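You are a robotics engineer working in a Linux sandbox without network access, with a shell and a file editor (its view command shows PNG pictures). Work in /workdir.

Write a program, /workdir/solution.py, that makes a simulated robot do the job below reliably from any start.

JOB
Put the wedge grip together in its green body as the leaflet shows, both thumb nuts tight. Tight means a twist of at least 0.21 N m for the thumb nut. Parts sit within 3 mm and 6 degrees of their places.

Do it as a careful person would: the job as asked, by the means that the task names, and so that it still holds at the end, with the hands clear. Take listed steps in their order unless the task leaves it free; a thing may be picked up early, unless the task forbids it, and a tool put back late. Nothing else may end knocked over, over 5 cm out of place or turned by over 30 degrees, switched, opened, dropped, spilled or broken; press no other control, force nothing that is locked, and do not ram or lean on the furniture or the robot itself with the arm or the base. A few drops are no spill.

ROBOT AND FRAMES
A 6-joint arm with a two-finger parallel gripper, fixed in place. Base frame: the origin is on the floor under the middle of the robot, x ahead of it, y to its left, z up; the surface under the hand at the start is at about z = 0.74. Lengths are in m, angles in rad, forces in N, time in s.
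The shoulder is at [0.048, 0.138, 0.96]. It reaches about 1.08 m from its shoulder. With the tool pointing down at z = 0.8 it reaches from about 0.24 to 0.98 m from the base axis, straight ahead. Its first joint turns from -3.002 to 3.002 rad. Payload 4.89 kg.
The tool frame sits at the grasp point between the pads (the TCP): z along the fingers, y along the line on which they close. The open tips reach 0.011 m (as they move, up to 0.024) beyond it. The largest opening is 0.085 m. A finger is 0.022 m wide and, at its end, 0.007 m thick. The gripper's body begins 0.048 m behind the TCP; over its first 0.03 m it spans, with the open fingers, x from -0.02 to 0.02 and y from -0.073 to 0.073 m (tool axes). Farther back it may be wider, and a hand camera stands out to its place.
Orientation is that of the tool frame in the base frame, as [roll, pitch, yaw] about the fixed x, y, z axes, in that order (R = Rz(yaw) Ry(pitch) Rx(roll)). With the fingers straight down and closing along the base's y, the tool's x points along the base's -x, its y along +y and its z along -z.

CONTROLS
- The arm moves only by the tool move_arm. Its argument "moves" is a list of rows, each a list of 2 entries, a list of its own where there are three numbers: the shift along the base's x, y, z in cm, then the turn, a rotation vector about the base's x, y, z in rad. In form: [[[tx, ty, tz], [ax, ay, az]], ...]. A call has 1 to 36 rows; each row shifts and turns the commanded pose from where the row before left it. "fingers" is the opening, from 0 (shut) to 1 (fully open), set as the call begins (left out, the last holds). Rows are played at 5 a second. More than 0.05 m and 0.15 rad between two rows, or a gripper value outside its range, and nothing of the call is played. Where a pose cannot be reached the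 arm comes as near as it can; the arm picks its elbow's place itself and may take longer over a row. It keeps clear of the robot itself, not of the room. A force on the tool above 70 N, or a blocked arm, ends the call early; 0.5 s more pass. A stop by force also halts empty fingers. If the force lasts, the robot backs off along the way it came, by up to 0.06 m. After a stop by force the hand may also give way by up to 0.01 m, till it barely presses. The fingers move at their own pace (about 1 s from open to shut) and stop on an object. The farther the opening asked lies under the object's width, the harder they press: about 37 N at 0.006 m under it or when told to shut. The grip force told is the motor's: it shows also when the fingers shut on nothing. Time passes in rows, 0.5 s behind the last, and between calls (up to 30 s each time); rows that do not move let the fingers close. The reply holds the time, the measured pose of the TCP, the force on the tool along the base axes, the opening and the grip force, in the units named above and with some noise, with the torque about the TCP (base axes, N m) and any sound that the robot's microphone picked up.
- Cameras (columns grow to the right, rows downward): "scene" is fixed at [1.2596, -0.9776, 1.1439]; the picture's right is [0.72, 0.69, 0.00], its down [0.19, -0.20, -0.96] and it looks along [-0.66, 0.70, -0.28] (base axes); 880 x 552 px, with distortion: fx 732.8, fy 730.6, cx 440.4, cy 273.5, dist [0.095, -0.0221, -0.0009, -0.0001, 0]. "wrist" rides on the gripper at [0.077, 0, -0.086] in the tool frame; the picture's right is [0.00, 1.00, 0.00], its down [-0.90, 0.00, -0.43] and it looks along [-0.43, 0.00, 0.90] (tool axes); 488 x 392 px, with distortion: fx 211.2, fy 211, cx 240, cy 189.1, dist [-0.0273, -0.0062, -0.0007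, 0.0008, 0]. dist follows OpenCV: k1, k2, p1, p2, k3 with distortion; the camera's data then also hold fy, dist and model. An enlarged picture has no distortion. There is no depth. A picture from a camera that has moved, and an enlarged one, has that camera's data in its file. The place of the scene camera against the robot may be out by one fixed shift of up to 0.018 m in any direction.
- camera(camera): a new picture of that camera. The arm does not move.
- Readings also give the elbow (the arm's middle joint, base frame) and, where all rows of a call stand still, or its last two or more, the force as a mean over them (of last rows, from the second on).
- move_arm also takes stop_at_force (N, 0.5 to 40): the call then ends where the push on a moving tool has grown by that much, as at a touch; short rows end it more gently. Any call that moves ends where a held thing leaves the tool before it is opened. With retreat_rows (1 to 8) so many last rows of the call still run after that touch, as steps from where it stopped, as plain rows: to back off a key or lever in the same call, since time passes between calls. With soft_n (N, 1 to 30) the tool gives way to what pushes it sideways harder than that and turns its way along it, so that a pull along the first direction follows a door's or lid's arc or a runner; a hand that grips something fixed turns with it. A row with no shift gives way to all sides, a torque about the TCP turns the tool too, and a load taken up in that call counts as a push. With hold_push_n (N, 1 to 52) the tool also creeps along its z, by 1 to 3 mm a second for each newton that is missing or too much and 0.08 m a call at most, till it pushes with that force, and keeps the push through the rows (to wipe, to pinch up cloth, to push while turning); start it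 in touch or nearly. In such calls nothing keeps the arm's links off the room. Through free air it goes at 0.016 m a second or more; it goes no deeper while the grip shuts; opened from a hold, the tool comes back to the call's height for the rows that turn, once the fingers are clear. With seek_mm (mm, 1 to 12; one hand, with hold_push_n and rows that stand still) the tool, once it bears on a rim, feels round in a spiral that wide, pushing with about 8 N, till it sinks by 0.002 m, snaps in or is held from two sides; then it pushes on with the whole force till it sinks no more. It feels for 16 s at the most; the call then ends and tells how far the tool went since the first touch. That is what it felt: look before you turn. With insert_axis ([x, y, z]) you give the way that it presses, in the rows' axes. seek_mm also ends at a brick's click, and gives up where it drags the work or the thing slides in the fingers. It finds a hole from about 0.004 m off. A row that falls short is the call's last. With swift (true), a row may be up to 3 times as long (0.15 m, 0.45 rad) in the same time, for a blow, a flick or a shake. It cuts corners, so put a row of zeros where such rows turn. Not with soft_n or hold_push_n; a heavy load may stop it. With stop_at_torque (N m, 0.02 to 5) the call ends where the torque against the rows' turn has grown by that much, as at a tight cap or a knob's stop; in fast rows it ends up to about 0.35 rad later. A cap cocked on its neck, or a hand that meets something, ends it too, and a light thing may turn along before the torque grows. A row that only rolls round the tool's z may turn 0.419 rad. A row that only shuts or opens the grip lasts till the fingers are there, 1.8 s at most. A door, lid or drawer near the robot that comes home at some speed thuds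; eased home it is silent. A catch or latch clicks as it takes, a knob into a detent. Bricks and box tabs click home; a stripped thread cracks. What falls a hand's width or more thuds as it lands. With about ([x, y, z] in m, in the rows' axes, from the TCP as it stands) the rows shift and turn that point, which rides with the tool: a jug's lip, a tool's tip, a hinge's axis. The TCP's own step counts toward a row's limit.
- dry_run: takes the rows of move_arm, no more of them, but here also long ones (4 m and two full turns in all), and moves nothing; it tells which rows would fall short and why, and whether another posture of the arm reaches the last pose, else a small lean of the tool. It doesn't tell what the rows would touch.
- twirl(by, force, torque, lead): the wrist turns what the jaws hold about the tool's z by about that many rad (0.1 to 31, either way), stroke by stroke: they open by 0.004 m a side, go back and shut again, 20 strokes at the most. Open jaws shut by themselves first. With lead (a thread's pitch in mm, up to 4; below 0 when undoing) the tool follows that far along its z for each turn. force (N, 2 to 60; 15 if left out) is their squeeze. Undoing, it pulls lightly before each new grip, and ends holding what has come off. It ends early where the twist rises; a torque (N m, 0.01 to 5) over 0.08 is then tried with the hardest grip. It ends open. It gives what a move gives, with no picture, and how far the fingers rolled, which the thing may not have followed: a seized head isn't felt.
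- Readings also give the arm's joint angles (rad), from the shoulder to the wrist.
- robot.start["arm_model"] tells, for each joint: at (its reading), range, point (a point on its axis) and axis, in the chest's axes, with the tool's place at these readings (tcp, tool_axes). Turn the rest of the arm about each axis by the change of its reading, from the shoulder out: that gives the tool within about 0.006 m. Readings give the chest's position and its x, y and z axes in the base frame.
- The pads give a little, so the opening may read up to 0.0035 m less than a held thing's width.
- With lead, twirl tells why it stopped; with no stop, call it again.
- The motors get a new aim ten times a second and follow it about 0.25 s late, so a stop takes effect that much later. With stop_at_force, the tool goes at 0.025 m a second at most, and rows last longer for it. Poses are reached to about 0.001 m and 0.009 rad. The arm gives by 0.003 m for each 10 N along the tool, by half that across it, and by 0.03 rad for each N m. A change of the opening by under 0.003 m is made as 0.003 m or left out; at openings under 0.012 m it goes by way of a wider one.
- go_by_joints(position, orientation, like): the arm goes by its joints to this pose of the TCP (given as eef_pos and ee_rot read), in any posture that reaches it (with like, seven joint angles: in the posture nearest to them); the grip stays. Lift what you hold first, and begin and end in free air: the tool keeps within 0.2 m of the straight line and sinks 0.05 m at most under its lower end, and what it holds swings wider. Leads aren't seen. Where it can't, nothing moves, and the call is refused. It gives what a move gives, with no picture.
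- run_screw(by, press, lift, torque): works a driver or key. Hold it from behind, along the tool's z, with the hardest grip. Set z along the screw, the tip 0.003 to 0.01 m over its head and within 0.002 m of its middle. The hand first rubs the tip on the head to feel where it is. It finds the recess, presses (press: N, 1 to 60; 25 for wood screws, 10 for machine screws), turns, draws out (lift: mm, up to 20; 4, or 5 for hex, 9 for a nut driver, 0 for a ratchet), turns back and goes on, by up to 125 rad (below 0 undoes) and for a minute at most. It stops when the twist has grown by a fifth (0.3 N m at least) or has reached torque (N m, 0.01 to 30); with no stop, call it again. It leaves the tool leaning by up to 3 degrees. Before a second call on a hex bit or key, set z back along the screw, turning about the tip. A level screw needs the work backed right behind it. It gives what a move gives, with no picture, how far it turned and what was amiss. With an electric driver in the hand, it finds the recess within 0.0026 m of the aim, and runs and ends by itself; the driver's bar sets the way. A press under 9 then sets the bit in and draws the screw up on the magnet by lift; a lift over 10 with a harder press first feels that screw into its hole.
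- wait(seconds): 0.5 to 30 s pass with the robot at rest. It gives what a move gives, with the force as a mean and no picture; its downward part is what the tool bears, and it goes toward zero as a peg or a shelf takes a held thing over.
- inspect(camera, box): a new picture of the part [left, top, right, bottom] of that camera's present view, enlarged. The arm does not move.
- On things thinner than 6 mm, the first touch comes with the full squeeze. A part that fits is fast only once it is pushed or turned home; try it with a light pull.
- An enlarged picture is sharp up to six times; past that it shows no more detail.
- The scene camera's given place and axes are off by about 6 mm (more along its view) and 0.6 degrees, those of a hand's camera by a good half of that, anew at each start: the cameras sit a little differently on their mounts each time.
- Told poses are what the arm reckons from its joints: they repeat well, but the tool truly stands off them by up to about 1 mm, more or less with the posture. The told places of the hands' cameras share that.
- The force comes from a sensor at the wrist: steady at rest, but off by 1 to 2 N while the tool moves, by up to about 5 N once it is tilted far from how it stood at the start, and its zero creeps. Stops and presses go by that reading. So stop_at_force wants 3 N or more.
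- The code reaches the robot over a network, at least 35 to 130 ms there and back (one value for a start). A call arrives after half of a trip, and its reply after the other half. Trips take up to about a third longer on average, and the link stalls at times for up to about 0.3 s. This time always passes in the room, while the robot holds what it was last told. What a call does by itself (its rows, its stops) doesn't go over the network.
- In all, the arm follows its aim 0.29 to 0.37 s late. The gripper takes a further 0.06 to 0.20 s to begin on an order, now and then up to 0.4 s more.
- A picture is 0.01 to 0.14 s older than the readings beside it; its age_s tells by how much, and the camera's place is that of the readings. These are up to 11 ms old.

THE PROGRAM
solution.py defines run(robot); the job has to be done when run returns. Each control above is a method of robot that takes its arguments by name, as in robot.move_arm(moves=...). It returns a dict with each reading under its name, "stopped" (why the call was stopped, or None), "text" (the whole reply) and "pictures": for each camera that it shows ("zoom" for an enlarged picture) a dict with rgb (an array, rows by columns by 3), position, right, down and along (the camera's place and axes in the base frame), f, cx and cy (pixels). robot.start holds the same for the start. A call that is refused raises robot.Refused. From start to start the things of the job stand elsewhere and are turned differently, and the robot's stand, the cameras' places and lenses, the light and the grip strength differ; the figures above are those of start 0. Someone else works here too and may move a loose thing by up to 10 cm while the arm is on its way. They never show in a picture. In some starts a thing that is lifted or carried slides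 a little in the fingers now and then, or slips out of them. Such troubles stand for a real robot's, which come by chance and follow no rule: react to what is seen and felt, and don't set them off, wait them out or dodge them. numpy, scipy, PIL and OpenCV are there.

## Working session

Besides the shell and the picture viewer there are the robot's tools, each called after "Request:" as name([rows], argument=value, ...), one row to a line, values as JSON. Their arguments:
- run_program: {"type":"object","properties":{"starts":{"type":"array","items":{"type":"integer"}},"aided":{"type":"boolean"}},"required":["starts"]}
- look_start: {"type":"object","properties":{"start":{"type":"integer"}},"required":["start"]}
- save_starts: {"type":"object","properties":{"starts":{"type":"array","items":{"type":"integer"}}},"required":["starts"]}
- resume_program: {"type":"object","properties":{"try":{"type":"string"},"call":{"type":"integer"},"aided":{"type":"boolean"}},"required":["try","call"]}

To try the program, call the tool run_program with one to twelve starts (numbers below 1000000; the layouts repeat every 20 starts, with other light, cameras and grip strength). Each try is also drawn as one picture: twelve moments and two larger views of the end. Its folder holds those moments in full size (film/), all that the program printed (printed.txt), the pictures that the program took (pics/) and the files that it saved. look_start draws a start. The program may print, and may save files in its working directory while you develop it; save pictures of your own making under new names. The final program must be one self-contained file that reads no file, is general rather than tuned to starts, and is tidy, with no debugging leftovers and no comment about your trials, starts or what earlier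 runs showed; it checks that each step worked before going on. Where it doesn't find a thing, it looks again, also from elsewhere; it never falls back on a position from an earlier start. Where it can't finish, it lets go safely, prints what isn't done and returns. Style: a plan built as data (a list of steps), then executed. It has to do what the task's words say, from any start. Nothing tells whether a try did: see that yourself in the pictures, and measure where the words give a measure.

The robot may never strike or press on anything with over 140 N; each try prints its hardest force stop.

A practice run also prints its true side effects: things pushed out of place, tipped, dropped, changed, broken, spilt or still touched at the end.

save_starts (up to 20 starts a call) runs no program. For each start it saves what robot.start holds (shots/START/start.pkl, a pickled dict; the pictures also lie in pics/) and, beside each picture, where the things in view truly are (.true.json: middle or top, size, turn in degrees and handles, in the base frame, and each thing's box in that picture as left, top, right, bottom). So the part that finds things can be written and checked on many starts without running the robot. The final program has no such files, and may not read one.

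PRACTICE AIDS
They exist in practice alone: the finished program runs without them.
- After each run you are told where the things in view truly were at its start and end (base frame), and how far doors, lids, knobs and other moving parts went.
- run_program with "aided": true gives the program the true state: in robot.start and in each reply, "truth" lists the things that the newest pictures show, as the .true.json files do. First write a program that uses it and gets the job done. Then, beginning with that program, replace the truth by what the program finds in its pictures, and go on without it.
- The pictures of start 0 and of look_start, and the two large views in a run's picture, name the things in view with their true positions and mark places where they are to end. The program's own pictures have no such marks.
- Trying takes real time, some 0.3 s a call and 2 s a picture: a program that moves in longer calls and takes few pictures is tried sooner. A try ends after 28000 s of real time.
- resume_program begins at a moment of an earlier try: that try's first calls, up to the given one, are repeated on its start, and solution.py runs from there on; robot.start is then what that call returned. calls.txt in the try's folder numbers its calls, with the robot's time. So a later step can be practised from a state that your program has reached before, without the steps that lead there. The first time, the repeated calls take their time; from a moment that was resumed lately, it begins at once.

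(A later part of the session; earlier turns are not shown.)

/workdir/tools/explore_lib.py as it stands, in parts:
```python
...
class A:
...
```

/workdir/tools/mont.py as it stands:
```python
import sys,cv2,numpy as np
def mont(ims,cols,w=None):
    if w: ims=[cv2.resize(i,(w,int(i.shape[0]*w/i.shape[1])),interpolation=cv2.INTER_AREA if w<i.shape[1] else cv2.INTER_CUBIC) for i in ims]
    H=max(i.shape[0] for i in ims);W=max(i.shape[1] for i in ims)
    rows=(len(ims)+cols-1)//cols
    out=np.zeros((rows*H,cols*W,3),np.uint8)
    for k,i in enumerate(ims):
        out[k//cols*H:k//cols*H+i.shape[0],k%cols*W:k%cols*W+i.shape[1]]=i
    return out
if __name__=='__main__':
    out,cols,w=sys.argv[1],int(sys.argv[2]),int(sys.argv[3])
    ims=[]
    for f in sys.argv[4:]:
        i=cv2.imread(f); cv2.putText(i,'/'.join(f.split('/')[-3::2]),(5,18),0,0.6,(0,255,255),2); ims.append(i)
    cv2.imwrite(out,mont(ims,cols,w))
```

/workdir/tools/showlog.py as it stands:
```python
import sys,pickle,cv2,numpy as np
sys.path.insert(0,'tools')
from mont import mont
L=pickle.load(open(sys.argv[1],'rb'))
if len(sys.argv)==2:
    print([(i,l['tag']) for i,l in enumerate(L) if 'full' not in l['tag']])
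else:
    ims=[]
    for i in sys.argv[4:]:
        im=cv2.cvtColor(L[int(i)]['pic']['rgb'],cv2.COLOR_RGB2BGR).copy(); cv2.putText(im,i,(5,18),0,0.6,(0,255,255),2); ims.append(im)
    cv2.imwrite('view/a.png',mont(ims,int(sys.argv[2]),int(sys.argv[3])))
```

View /workdir/view/a.png

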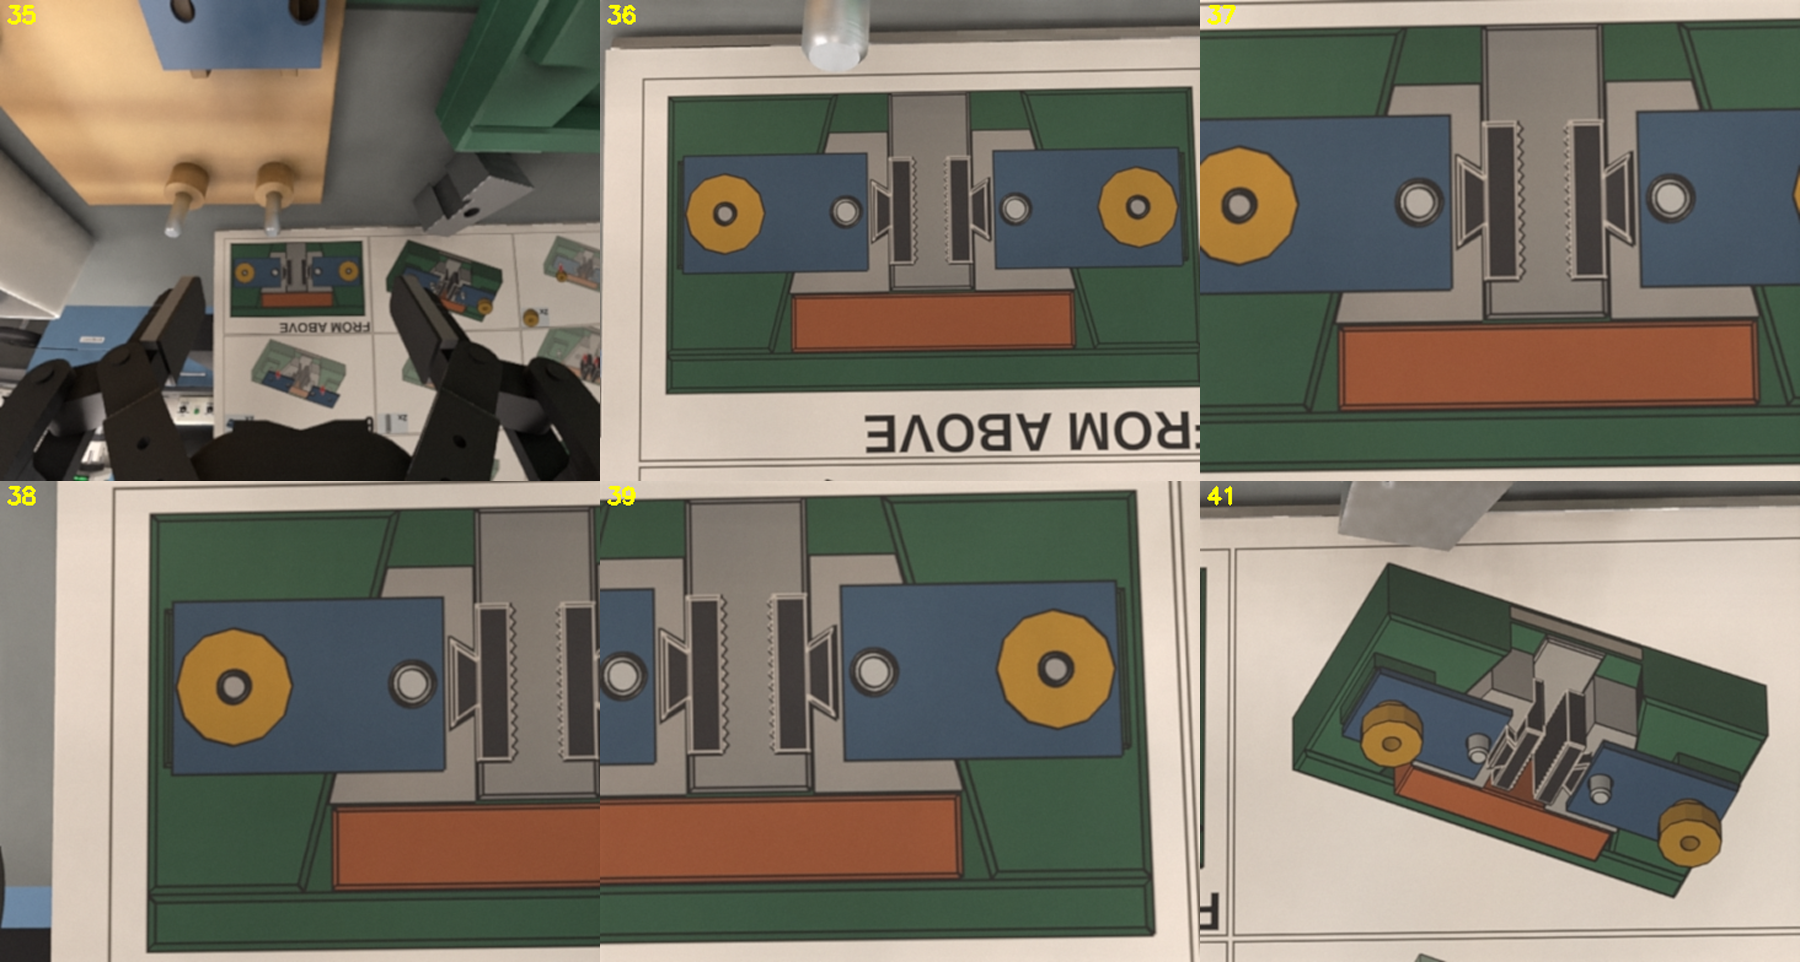

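```bash
cd /workdir; cat > tools/rectleaf.py <<'EOF'
import pickle,cv2,numpy as np
L=pickle.load(open('runs/004_start0/log.pkl','rb'))
def K(p): return np.array([[p['f'],0,p['cx']],[0,p['f'],p['cy']],[0,0,1]])
s=488/600
def n(i,u,v):
    x=np.linalg.inv(K(L[i]['pic']))@[(u+.5)*s-.5,(v+.5)*s-.5,1]; return x[:2]
src=np.float32([n(38,150.5,514.5-481),n(38,148.5,951-481),n(39,1136-600,491-481),n(39,1154.5-600,934.5-481)])
S=8
def px(x,y): return [(x+105)*S,(y+60)*S]
dst=np.float32([px(-100,-55.5),px(-100,55.5),px(100,-55.5),px(100,55.5)])
H=cv2.getPerspectiveTransform(src,dst)
out=np.zeros((120*S,210*S,3),np.uint8)
for i,sl in ((38,slice(0,105*S)),(39,slice(105*S,None))):
    im=cv2.warpPerspective(L[i]['pic']['rgb'][...,::-1],H@np.linalg.inv(K(L[i]['pic'])),(210*S,120*S),flags=cv2.INTER_CUBIC)
    out[:,sl]=im[:,sl]
cv2.imwrite('view/leaf_rect.png',out)
for x in range(-100,101,10):
    for y in range(-50,51,10):
        cv2.circle(out,tuple(int(a) for a in px(x,y)),2,(255,255,0),-1)
    cv2.putText(out,str(x),(int(px(x,0)[0])-12,14),0,0.45,(255,0,0),1)
for y in range(-50,51,10): cv2.putText(out,str(y),(2,int(px(0,y)[1])+4),0,0.45,(255,0,0),1)
cv2.imwrite('view/a.png',out)
EOF
python3 tools/rectleaf.py
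```

```text
(no output)
```

View /workdir/view/a.png

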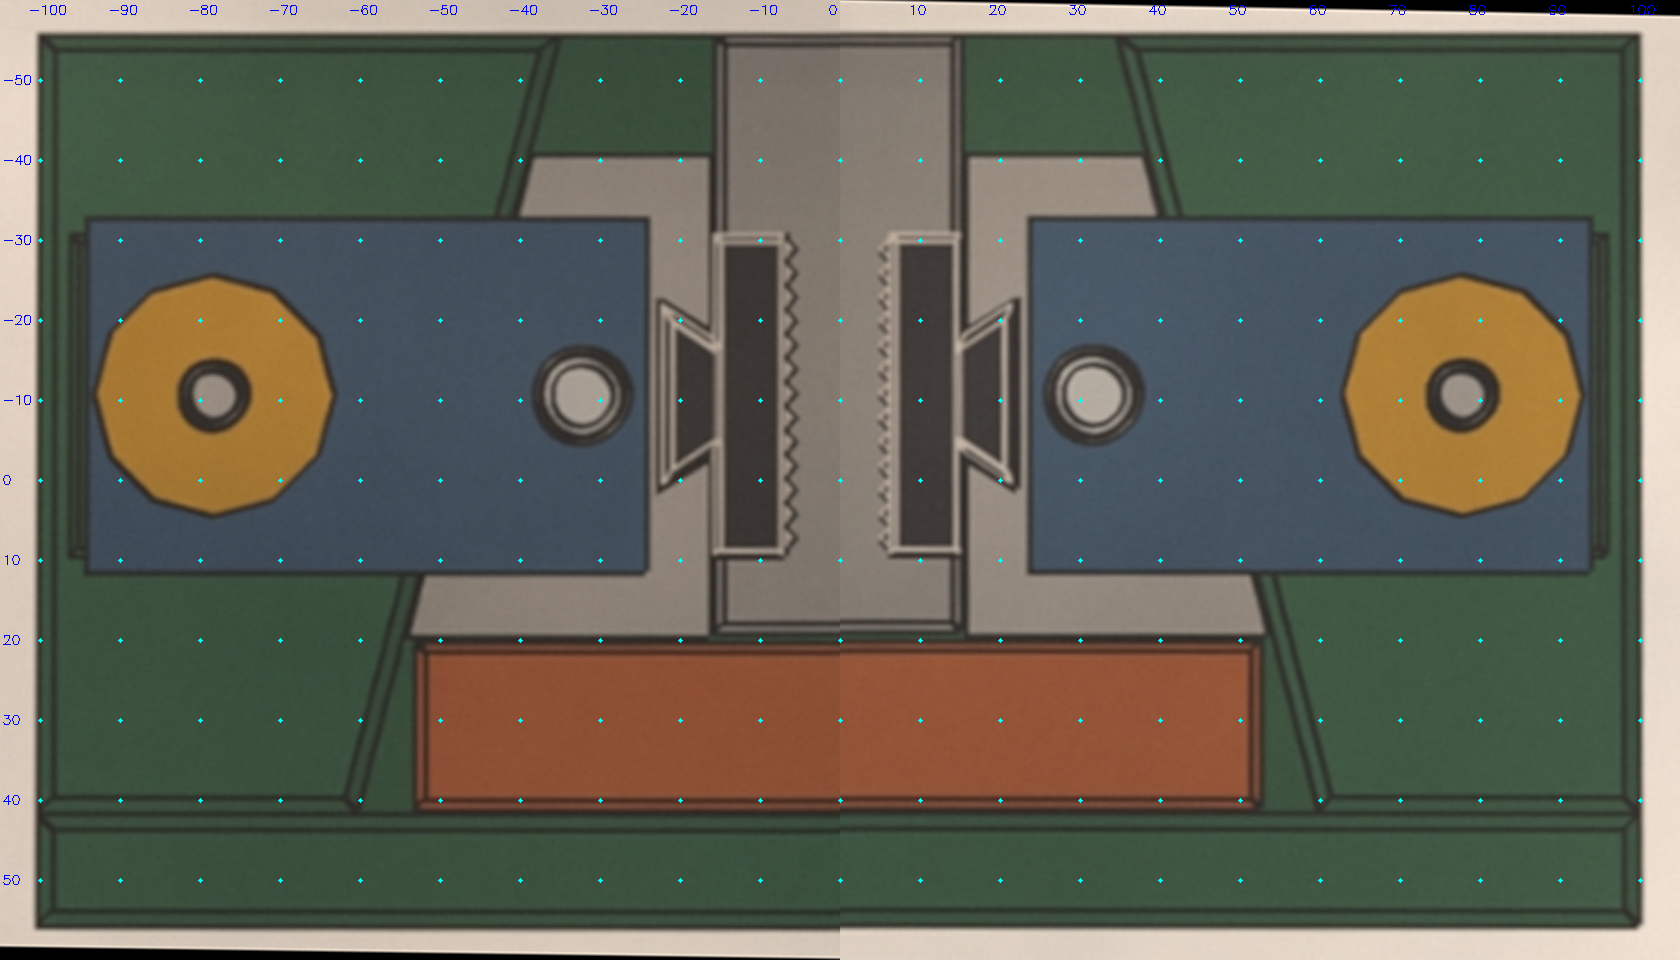

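```bash
cd /workdir; python3 tools/showlog.py runs/004_start0/log.pkl 3 600 31 32 34 17 23 46 ; cp view/a.png view/b.png; python3 tools/showlog.py runs/004_start0/log.pkl 4 488 59 61 67 71 73 75 79 81 95 101 107 109 113 119 121 125
```

```text
(no output)
```

View /workdir/view/b.png

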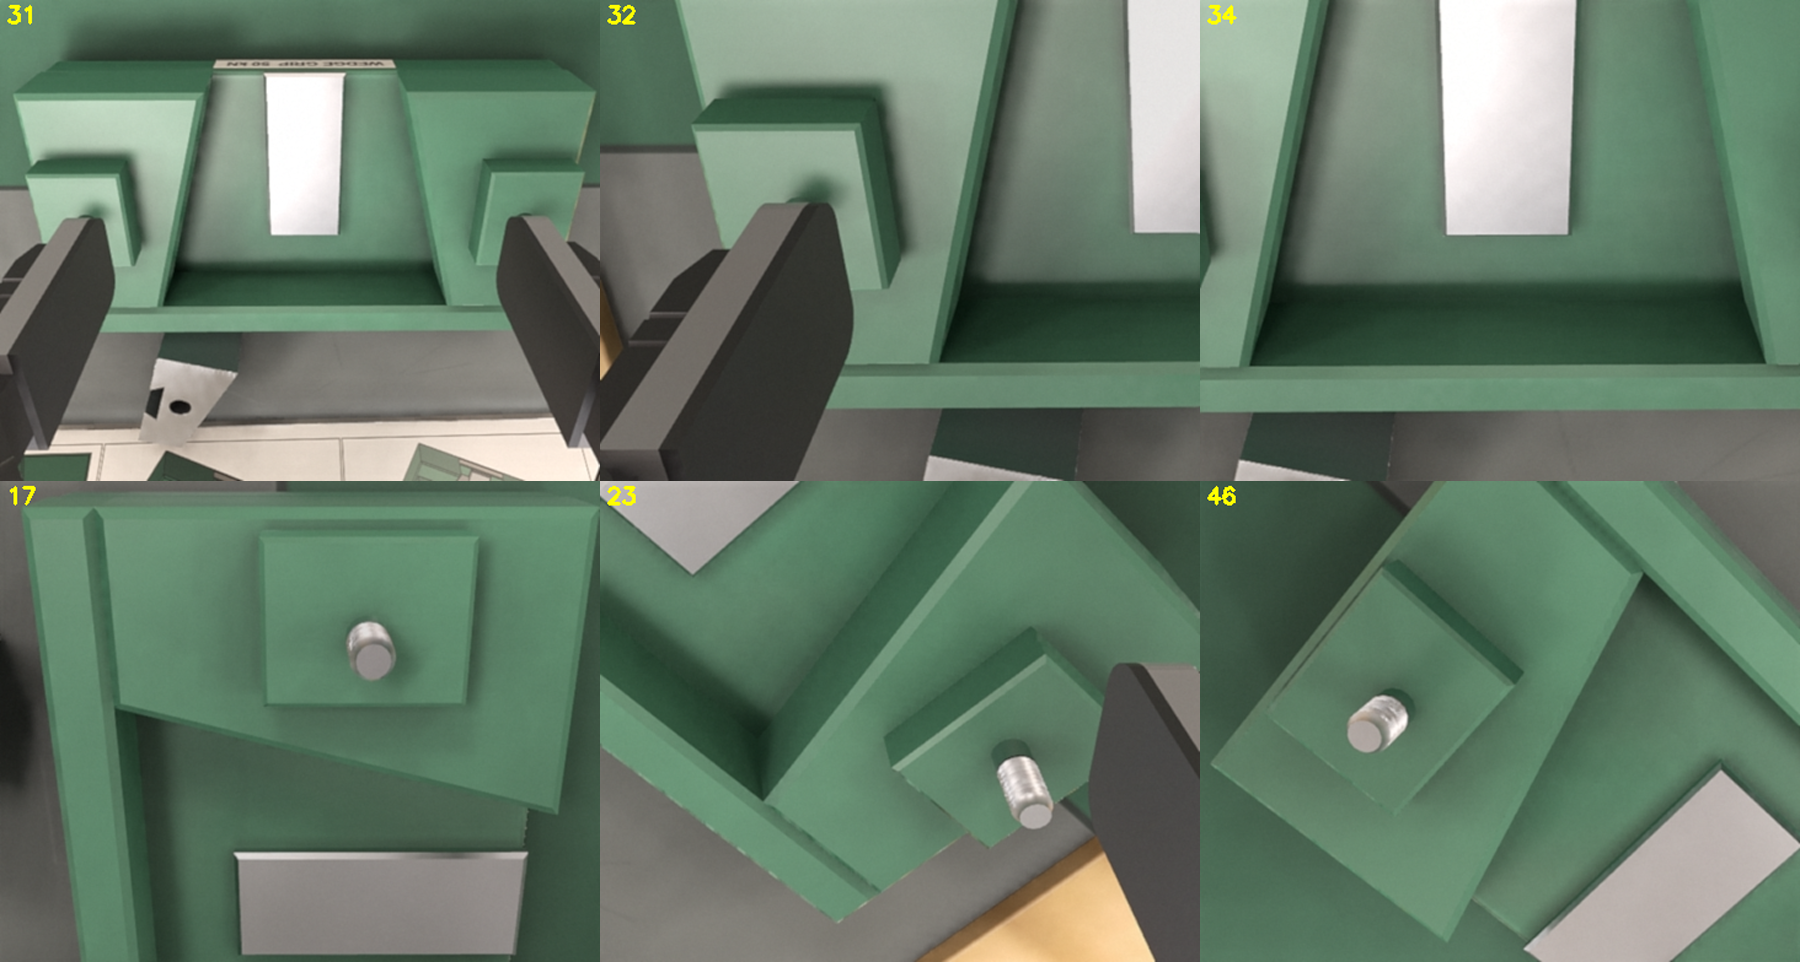

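View /workdir/view/a.png

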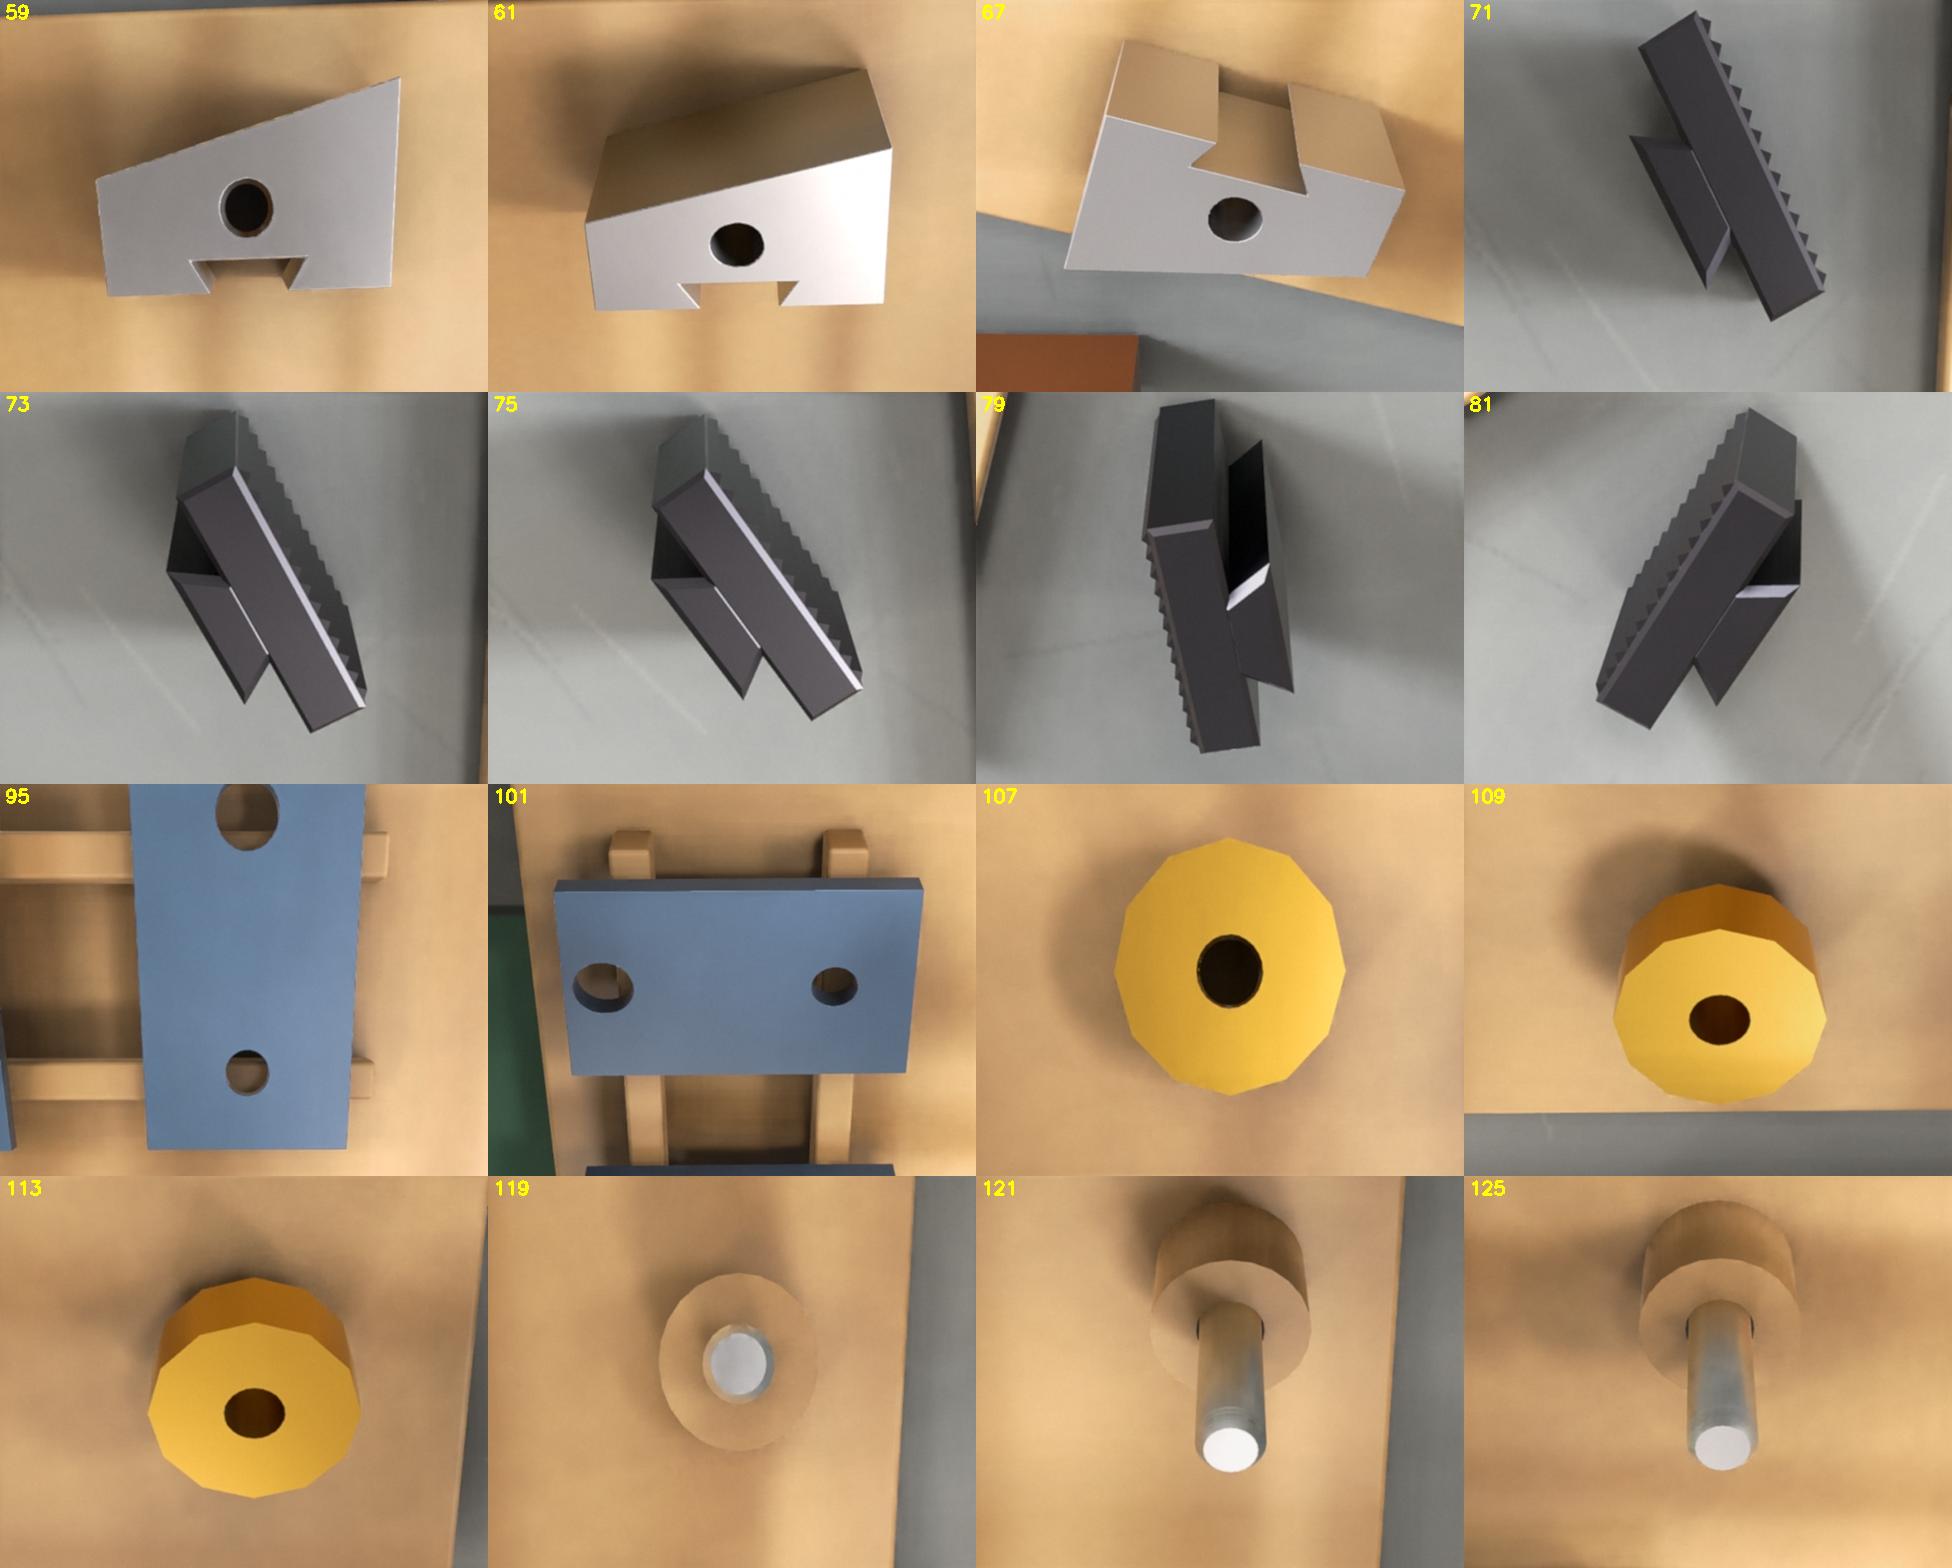

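```bash
cd /workdir; mkdir -p src; cat > src/10_geom.py <<'EOF'
import itertools

import cv2
import numpy as np
from scipy.spatial import ConvexHull
from scipy.spatial.transform import Rotation

MM = 0.001
EX, EY, EZ = np.eye(3)


# ---------------------------------------------------------------- poses

def rot(vector):
    return Rotation.from_rotvec(vector).as_matrix()


def rotvec(R):
    return Rotation.from_matrix(R).as_rotvec()


def pose(p=(0, 0, 0), R=None):
    T = np.eye(4)
    T[:3, 3] = p
    if R is not None:
        T[:3, :3] = R
    return T


def inv(T):
    return pose(-T[:3, :3].T @ T[:3, 3], T[:3, :3].T)


def apply(T, points):
    return np.asarray(points) @ T[:3, :3].T + T[:3, 3]


def shifted(T, shift):
    return pose(T[:3, 3] + shift, T[:3, :3])


def turned(T, vector, about):
    R = rot(vector)
    return pose(about + R @ (T[:3, 3] - about), R @ T[:3, :3])


def unit(v):
    return v / np.maximum(np.linalg.norm(v, axis=-1, keepdims=True), 1e-12)


def angle_between(A, B):
    return float(np.arccos(np.clip((np.trace(A[:3, :3].T @ B[:3, :3]) - 1) / 2, -1, 1)))


def distance(A, B):
    return float(np.linalg.norm(A[:3, 3] - B[:3, 3]))


# ---------------------------------------------------------------- solids

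class Hull:
    """A convex solid: its corners, and its faces as normals and offsets."""

    def __init__(self, corners, planes=None):
        self.corners = np.asarray(corners, float)
        if planes is None:
            planes = ConvexHull(self.corners).equations
            planes = planes[np.unique(planes.round(6), axis=0, return_index=True)[1]]
        self.planes = planes
        self.middle = (self.corners.min(0) + self.corners.max(0)) / 2
        self.radius = np.linalg.norm(self.corners - self.middle, axis=1).max()

    def at(self, T):
        normals = self.planes[:, :3] @ T[:3, :3].T
        return Hull(apply(T, self.corners), np.c_[normals, self.planes[:, 3] - normals @ T[:3, 3]])

    def gap(self, points):
        """How far the points are outside (a lower bound); negative inside."""
        return (points @ self.planes[:, :3].T + self.planes[:, 3]).max(-1)

    def hides(self, points, eye):
        """Whether the solid stands between each point and the eye."""
        start = points @ self.planes[:, :3].T + self.planes[:, 3]
        slope = self.planes[:, :3] @ eye + self.planes[:, 3] - start
        cross = -start / np.where(np.abs(slope) < 1e-12, 1e-12, slope)
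        enter = np.where(slope < -1e-12, cross, 0).max(1)
        leave = np.where(slope >= -1e-12, cross, 1).min(1)
        return np.maximum(enter, 0) < np.minimum(leave, 1)

    def edges(self):
        """Each edge as its two ends and the normals of the two faces that meet in it."""
        touch = np.abs(self.corners @ self.planes[:, :3].T + self.planes[:, 3]) < 1e-6
        shared = touch.T.astype(int) @ touch
        for i, j in zip(*np.nonzero(np.triu(shared, 1) == 2)):
            a, b = self.corners[touch[:, i] & touch[:, j]]
            yield a, b, self.planes[i, :3], self.planes[j, :3]


def rectangle(x0, x1, y0, y1):
    return np.array([(x0, y0), (x1, y0), (x1, y1), (x0, y1)], float)


def circle(x, y, r, n=32):
    a = np.arange(n) * 2 * np.pi / n
    return np.c_[x + r * np.cos(a), y + r * np.sin(a)]


def outward(outline):
    """The outward normal of each side of an outline."""
    side = np.roll(outline, -1, 0) - outline
    area = np.sum(outline[:, 0] * side[:, 1] - outline[:, 1] * side[:, 0])
    return unit(np.c_[side[:, 1], -side[:, 0]]) * np.sign(area)


def prism(outline, z0, z1, top=0.0, foot=0.0):
    """An upright convex prism, in mm, with a chamfer round its top and its foot."""
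    outline = np.asarray(outline, float)
    n = outward(outline)
    before = np.roll(n, 1, 0)
    mitre = (n + before) / (1 + np.sum(n * before, 1, keepdims=True))
    rings = {(z0, foot), (z0 + foot, 0), (z1 - top, 0), (z1, top)}
    return Hull(np.vstack([np.c_[outline - c * mitre, np.full(len(outline), z)] for z, c in sorted(rings)]) * MM)


def box(x0, x1, y0, y1, z0, z1, top=0.0, foot=0.0):
    return prism(rectangle(x0, x1, y0, y1), z0, z1, top, foot)


def outline_edges(outline, z0, z1, hole=False):
    """The edges of an upright prism of any outline, or the rims of a hole; in mm."""
    outline = np.asarray(outline, float)
    n = np.c_[outward(outline), np.zeros(len(outline))] * (-1 if hole else 1)
    for i, (a, b) in enumerate(zip(outline, np.roll(outline, -1, 0))):
        for z, face in ((z0, -EZ), (z1, EZ)):
            yield np.r_[a, z] * MM, np.r_[b, z] * MM, face, face if hole else n[i]
        if not hole:
            yield np.r_[a, z0] * MM, np.r_[a, z1] * MM, n[i - 1], n[i]


class Shape:
    """A rigid thing: convex pieces, and points along the edges that a camera may see."""

    def __init__(self, hulls, edges=None, holes=(), step=1.2 * MM):
        self.hulls = hulls
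        self.corners = np.vstack([h.corners for h in hulls])
        edges = [e for h in hulls for e in h.edges()] if edges is None else list(edges)
        rows = []
        for number, (a, b, n1, n2) in enumerate(edges + list(holes)):
            count = max(1, int(np.linalg.norm(b - a) / step))
            for share in (np.arange(count) + 0.5) / count:
                rows.append(np.r_[a + share * (b - a), unit(b - a), n1, n2, number])
        rows = np.array(rows)
        lifted = rows[:, :3] + 0.1 * MM * unit(rows[:, 6:9] + rows[:, 9:12])
        open_air = np.min([h.gap(lifted) for h in hulls], 0) > 0.01 * MM
        rows, self.lifted = rows[open_air], lifted[open_air]
        self.points, self.tangents, self.n1, self.n2 = (rows[:, i:i + 3] for i in (0, 3, 6, 9))
        self.number = rows[:, 12].astype(int)
        bend = np.sum(self.n1 * self.n2, 1)
        self.smooth = (bend > 0.8) & (bend < 0.99999)

    def at(self, T):
        return [h.at(T) for h in self.hulls]

    def visible(self, T, eye, screens=()):
        """The edge points that an eye sees, and which of them lie on the outline."""
        local = apply(inv(T), eye)
        ray = unit(local - self.points)
        a, b = np.sum(ray * self.n1, 1), np.sum(ray * self.n2, 1)
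        rim = a * b < 0
        index = np.nonzero((np.maximum(a, b) > 0.0) & (rim | ~self.smooth))[0]
        for hull in self.hulls:
            index = index[~hull.hides(self.lifted[index], local)]
        for hull in screens:
            index = index[~hull.hides(apply(T, self.lifted[index]), eye)]
        return index, rim[index]
EOF
cat > tools/fitdim.py <<'EOF'
exec(open('src/10_geom.py').read())
import pickle,sys
sys.path.insert(0,'tools')
from mont import mont
L=pickle.load(open('runs/004_start0/log.pkl','rb'))
def mirror(o,s): return np.array(o,float)*[s,1]
def body():
    H=[box(-100,100,-55.5,55.5,0,12,1,1),box(-100,100,41.5,55.5,12,36,2),box(-15.5,15.5,-55.5,19,12,15,1)]
    for s in(1,-1):
        H+= [prism(mirror([(35.2,-55.5),(100,-55.5),(100,41.5),(59.4,41.5)],s),12,36,2),prism(mirror(rectangle(60,96,-30.6,9.4),s),36,47,1.5),prism(circle(78*s,-10.6,4),47,69,1.2)]
    return Shape(H)
class V:
    def __init__(s,l):
        p=l['pic']; s.im=p['rgb']; s.f=p['f']; s.c=np.array([p['cx'],p['cy']])
        R=np.c_[p['right'],p['down'],p['along']]; u,_,vt=np.linalg.svd(R)
        s.told=pose(p['position'],u@vt); s.T=s.told
        s.g=cv2.GaussianBlur(np.sqrt(s.im.astype(np.float32)+8)*16,(0,0),0.7)
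    def proj(s,P):
        q=apply(inv(s.T),P); return q[:,:2]/q[:,2:]*s.f+s.c
def draw(v,S,T,k=2):
    im=cv2.resize(v.im[...,::-1],None,fx=k,fy=k,interpolation=cv2.INTER_CUBIC)
    i,_=S.visible(T,v.T[:3,3])
    for u in v.proj(apply(T,S.points[i])): cv2.circle(im,tuple(np.int32(((u+.5)*k-.5)*16)),14,(0,0,255),-1,cv2.LINE_AA,4)
    return im
def measure(v,S,T,r,sig):
    i,rim=S.visible(T,v.T[:3,3])
    P=apply(T,S.points[i]); u=v.proj(P); t=unit(v.proj(P+1e-4*S.tangents[i]@T[:3,:3].T)-u); n=np.c_[-t[:,1],t[:,0]]
    ok=(u[:,0]>r)&(u[:,1]>r)&(u[:,0]<v.im.shape[1]-r)&(u[:,1]<v.im.shape[0]-r)
    i,P,u,t,n=i[ok],P[ok],u[ok],t[ok],n[ok]
    if len(i)==0: return i,P,u,n,np.zeros(0)
    d=np.arange(-r,r+.01,.5)
    prof=0
    for a in(-2,-1,0,1,2):
        xy=(u[:,None]+d[None,:,None]*n[:,None]+a*t[:,None]).astype(np.float32)
        prof=prof+cv2.remap(v.g,xy[...,0],xy[...,1],cv2.INTER_CUBIC)/5
    g=np.linalg.norm(prof[:,2:]-prof[:,:-2],axis=2); d=d[1:-1]
    pk=(g[:,1:-1]>=g[:,2:])&(g[:,1:-1]>g[:,:-2])
    sc=pk*np.sqrt(g[:,1:-1])*np.exp(-.5*(d[1:-1]/sig)**2)*(g[:,1:-1]>2)
    j=sc.argmax(1)+1; a=np.arange(len(j)); g0,g1,g2=g[a,j-1],g[a,j],g[a,j+1]
    off=d[j]+.25*(g0-g2)/np.minimum(g0-2*g1+g2,-1e-6)
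    w=np.minimum(g1/8,1)*(sc.max(1)>0)
    return i,P,u+off[:,None]*n,n,w
def dT(x): return pose(x[:3],rot(x[3:6]))
from scipy.optimize import least_squares
def fit(views,S,T,X,sched,free_cam=True,off=np.zeros(3)):
    for r,sig in sched:
        for v in views: v.T=v.told@X
        M=[measure(v,S,T,r,sig) for v in views]
        def res(x):
            out=[]
            for v,(i,P,u,n,w) in zip(views,M):
                v.T=v.told@X@dT(x[6:]*free_cam)
                out.append(w*np.sum((v.proj(apply(T@dT(x[:6]),S.points[i]))-u)*n,1))
            return np.concatenate(out+[x*10])
        s=least_squares(res,np.zeros(12),loss='cauchy',f_scale=sig/3,x_scale=1e-3,max_nfev=8)
        T=T@dT(s.x[:6]); X=X@dT(s.x[6:]*free_cam)
    for v in views: v.T=v.told@X
    print('med',np.median(np.abs(s.fun[s.fun!=0])),'T',T[:3,3].round(5),np.degrees(rotvec(T[:3,:3])).round(2),'X',(X[:3,3]*1e3).round(2),np.degrees(rotvec(X[:3,:3])).round(3))
    return T,X
def peredge(views,S,T,r=6,sig=3,minn=25):
    rows=[]
    for v in views:
        i,P,u,n,w=measure(v,S,T,r,sig); u0=v.proj(P)
        J=np.stack([np.sum((v.proj(P+1e-5*T[:3,k])-u0)*n,1)/1e-2 for k in range(3)],1)
        rows.append(np.c_[S.number[i],J,np.sum((u-u0)*n,1),w])
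    rows=np.vstack(rows)
    for e in np.unique(rows[:,0]):
        a=rows[(rows[:,0]==e)&(rows[:,5]>0.3)]
        if len(a)<minn: continue
        w=a[:,5].copy()
        for it in range(8):
            x=np.linalg.solve((a[:,1:4]*w[:,None]).T@a[:,1:4]+np.eye(3)*3,(a[:,1:4]*w[:,None]).T@a[:,4]); rr=a[:,4]-a[:,1:4]@x; w=a[:,5]/(1+(rr/.5)**2)
        p=S.points[S.number==e]
        print((p.mean(0)*1e3).round(1),S.tangents[S.number==e][0].round(1),len(a),'off',x.round(2),'med',np.median(np.abs(rr)).round(2))
if __name__=='__main__':
    S=body(); views=[V(l) for l in L if l['tag']=='body']
    T=pose([0.599,-0.25,0.74],rot([0,0,np.pi/2]))
    T,X=fit(views,S,T,np.eye(4),[(25,15),(25,12),(20,8),(15,6),(10,4),(8,3),(6,2),(5,1.5)])
    pickle.dump((T,X),open('view/TX.pkl','wb'))
    cv2.imwrite('view/a.png',mont([draw(V_,S,T) for V_ in (views[13],views[18],views[25],views[1])],2))
EOF
time python3 tools/fitdim.py
```

```text
med 0.48223393867648034 T [ 0.59973 -0.24984  0.74234] [-0.1  -0.26 90.01] X [-0.89 -0.59  5.57] [-0.195  0.004  0.196]
real	0m18.613s
user	0m33.636s
sys	0m0.560s
```

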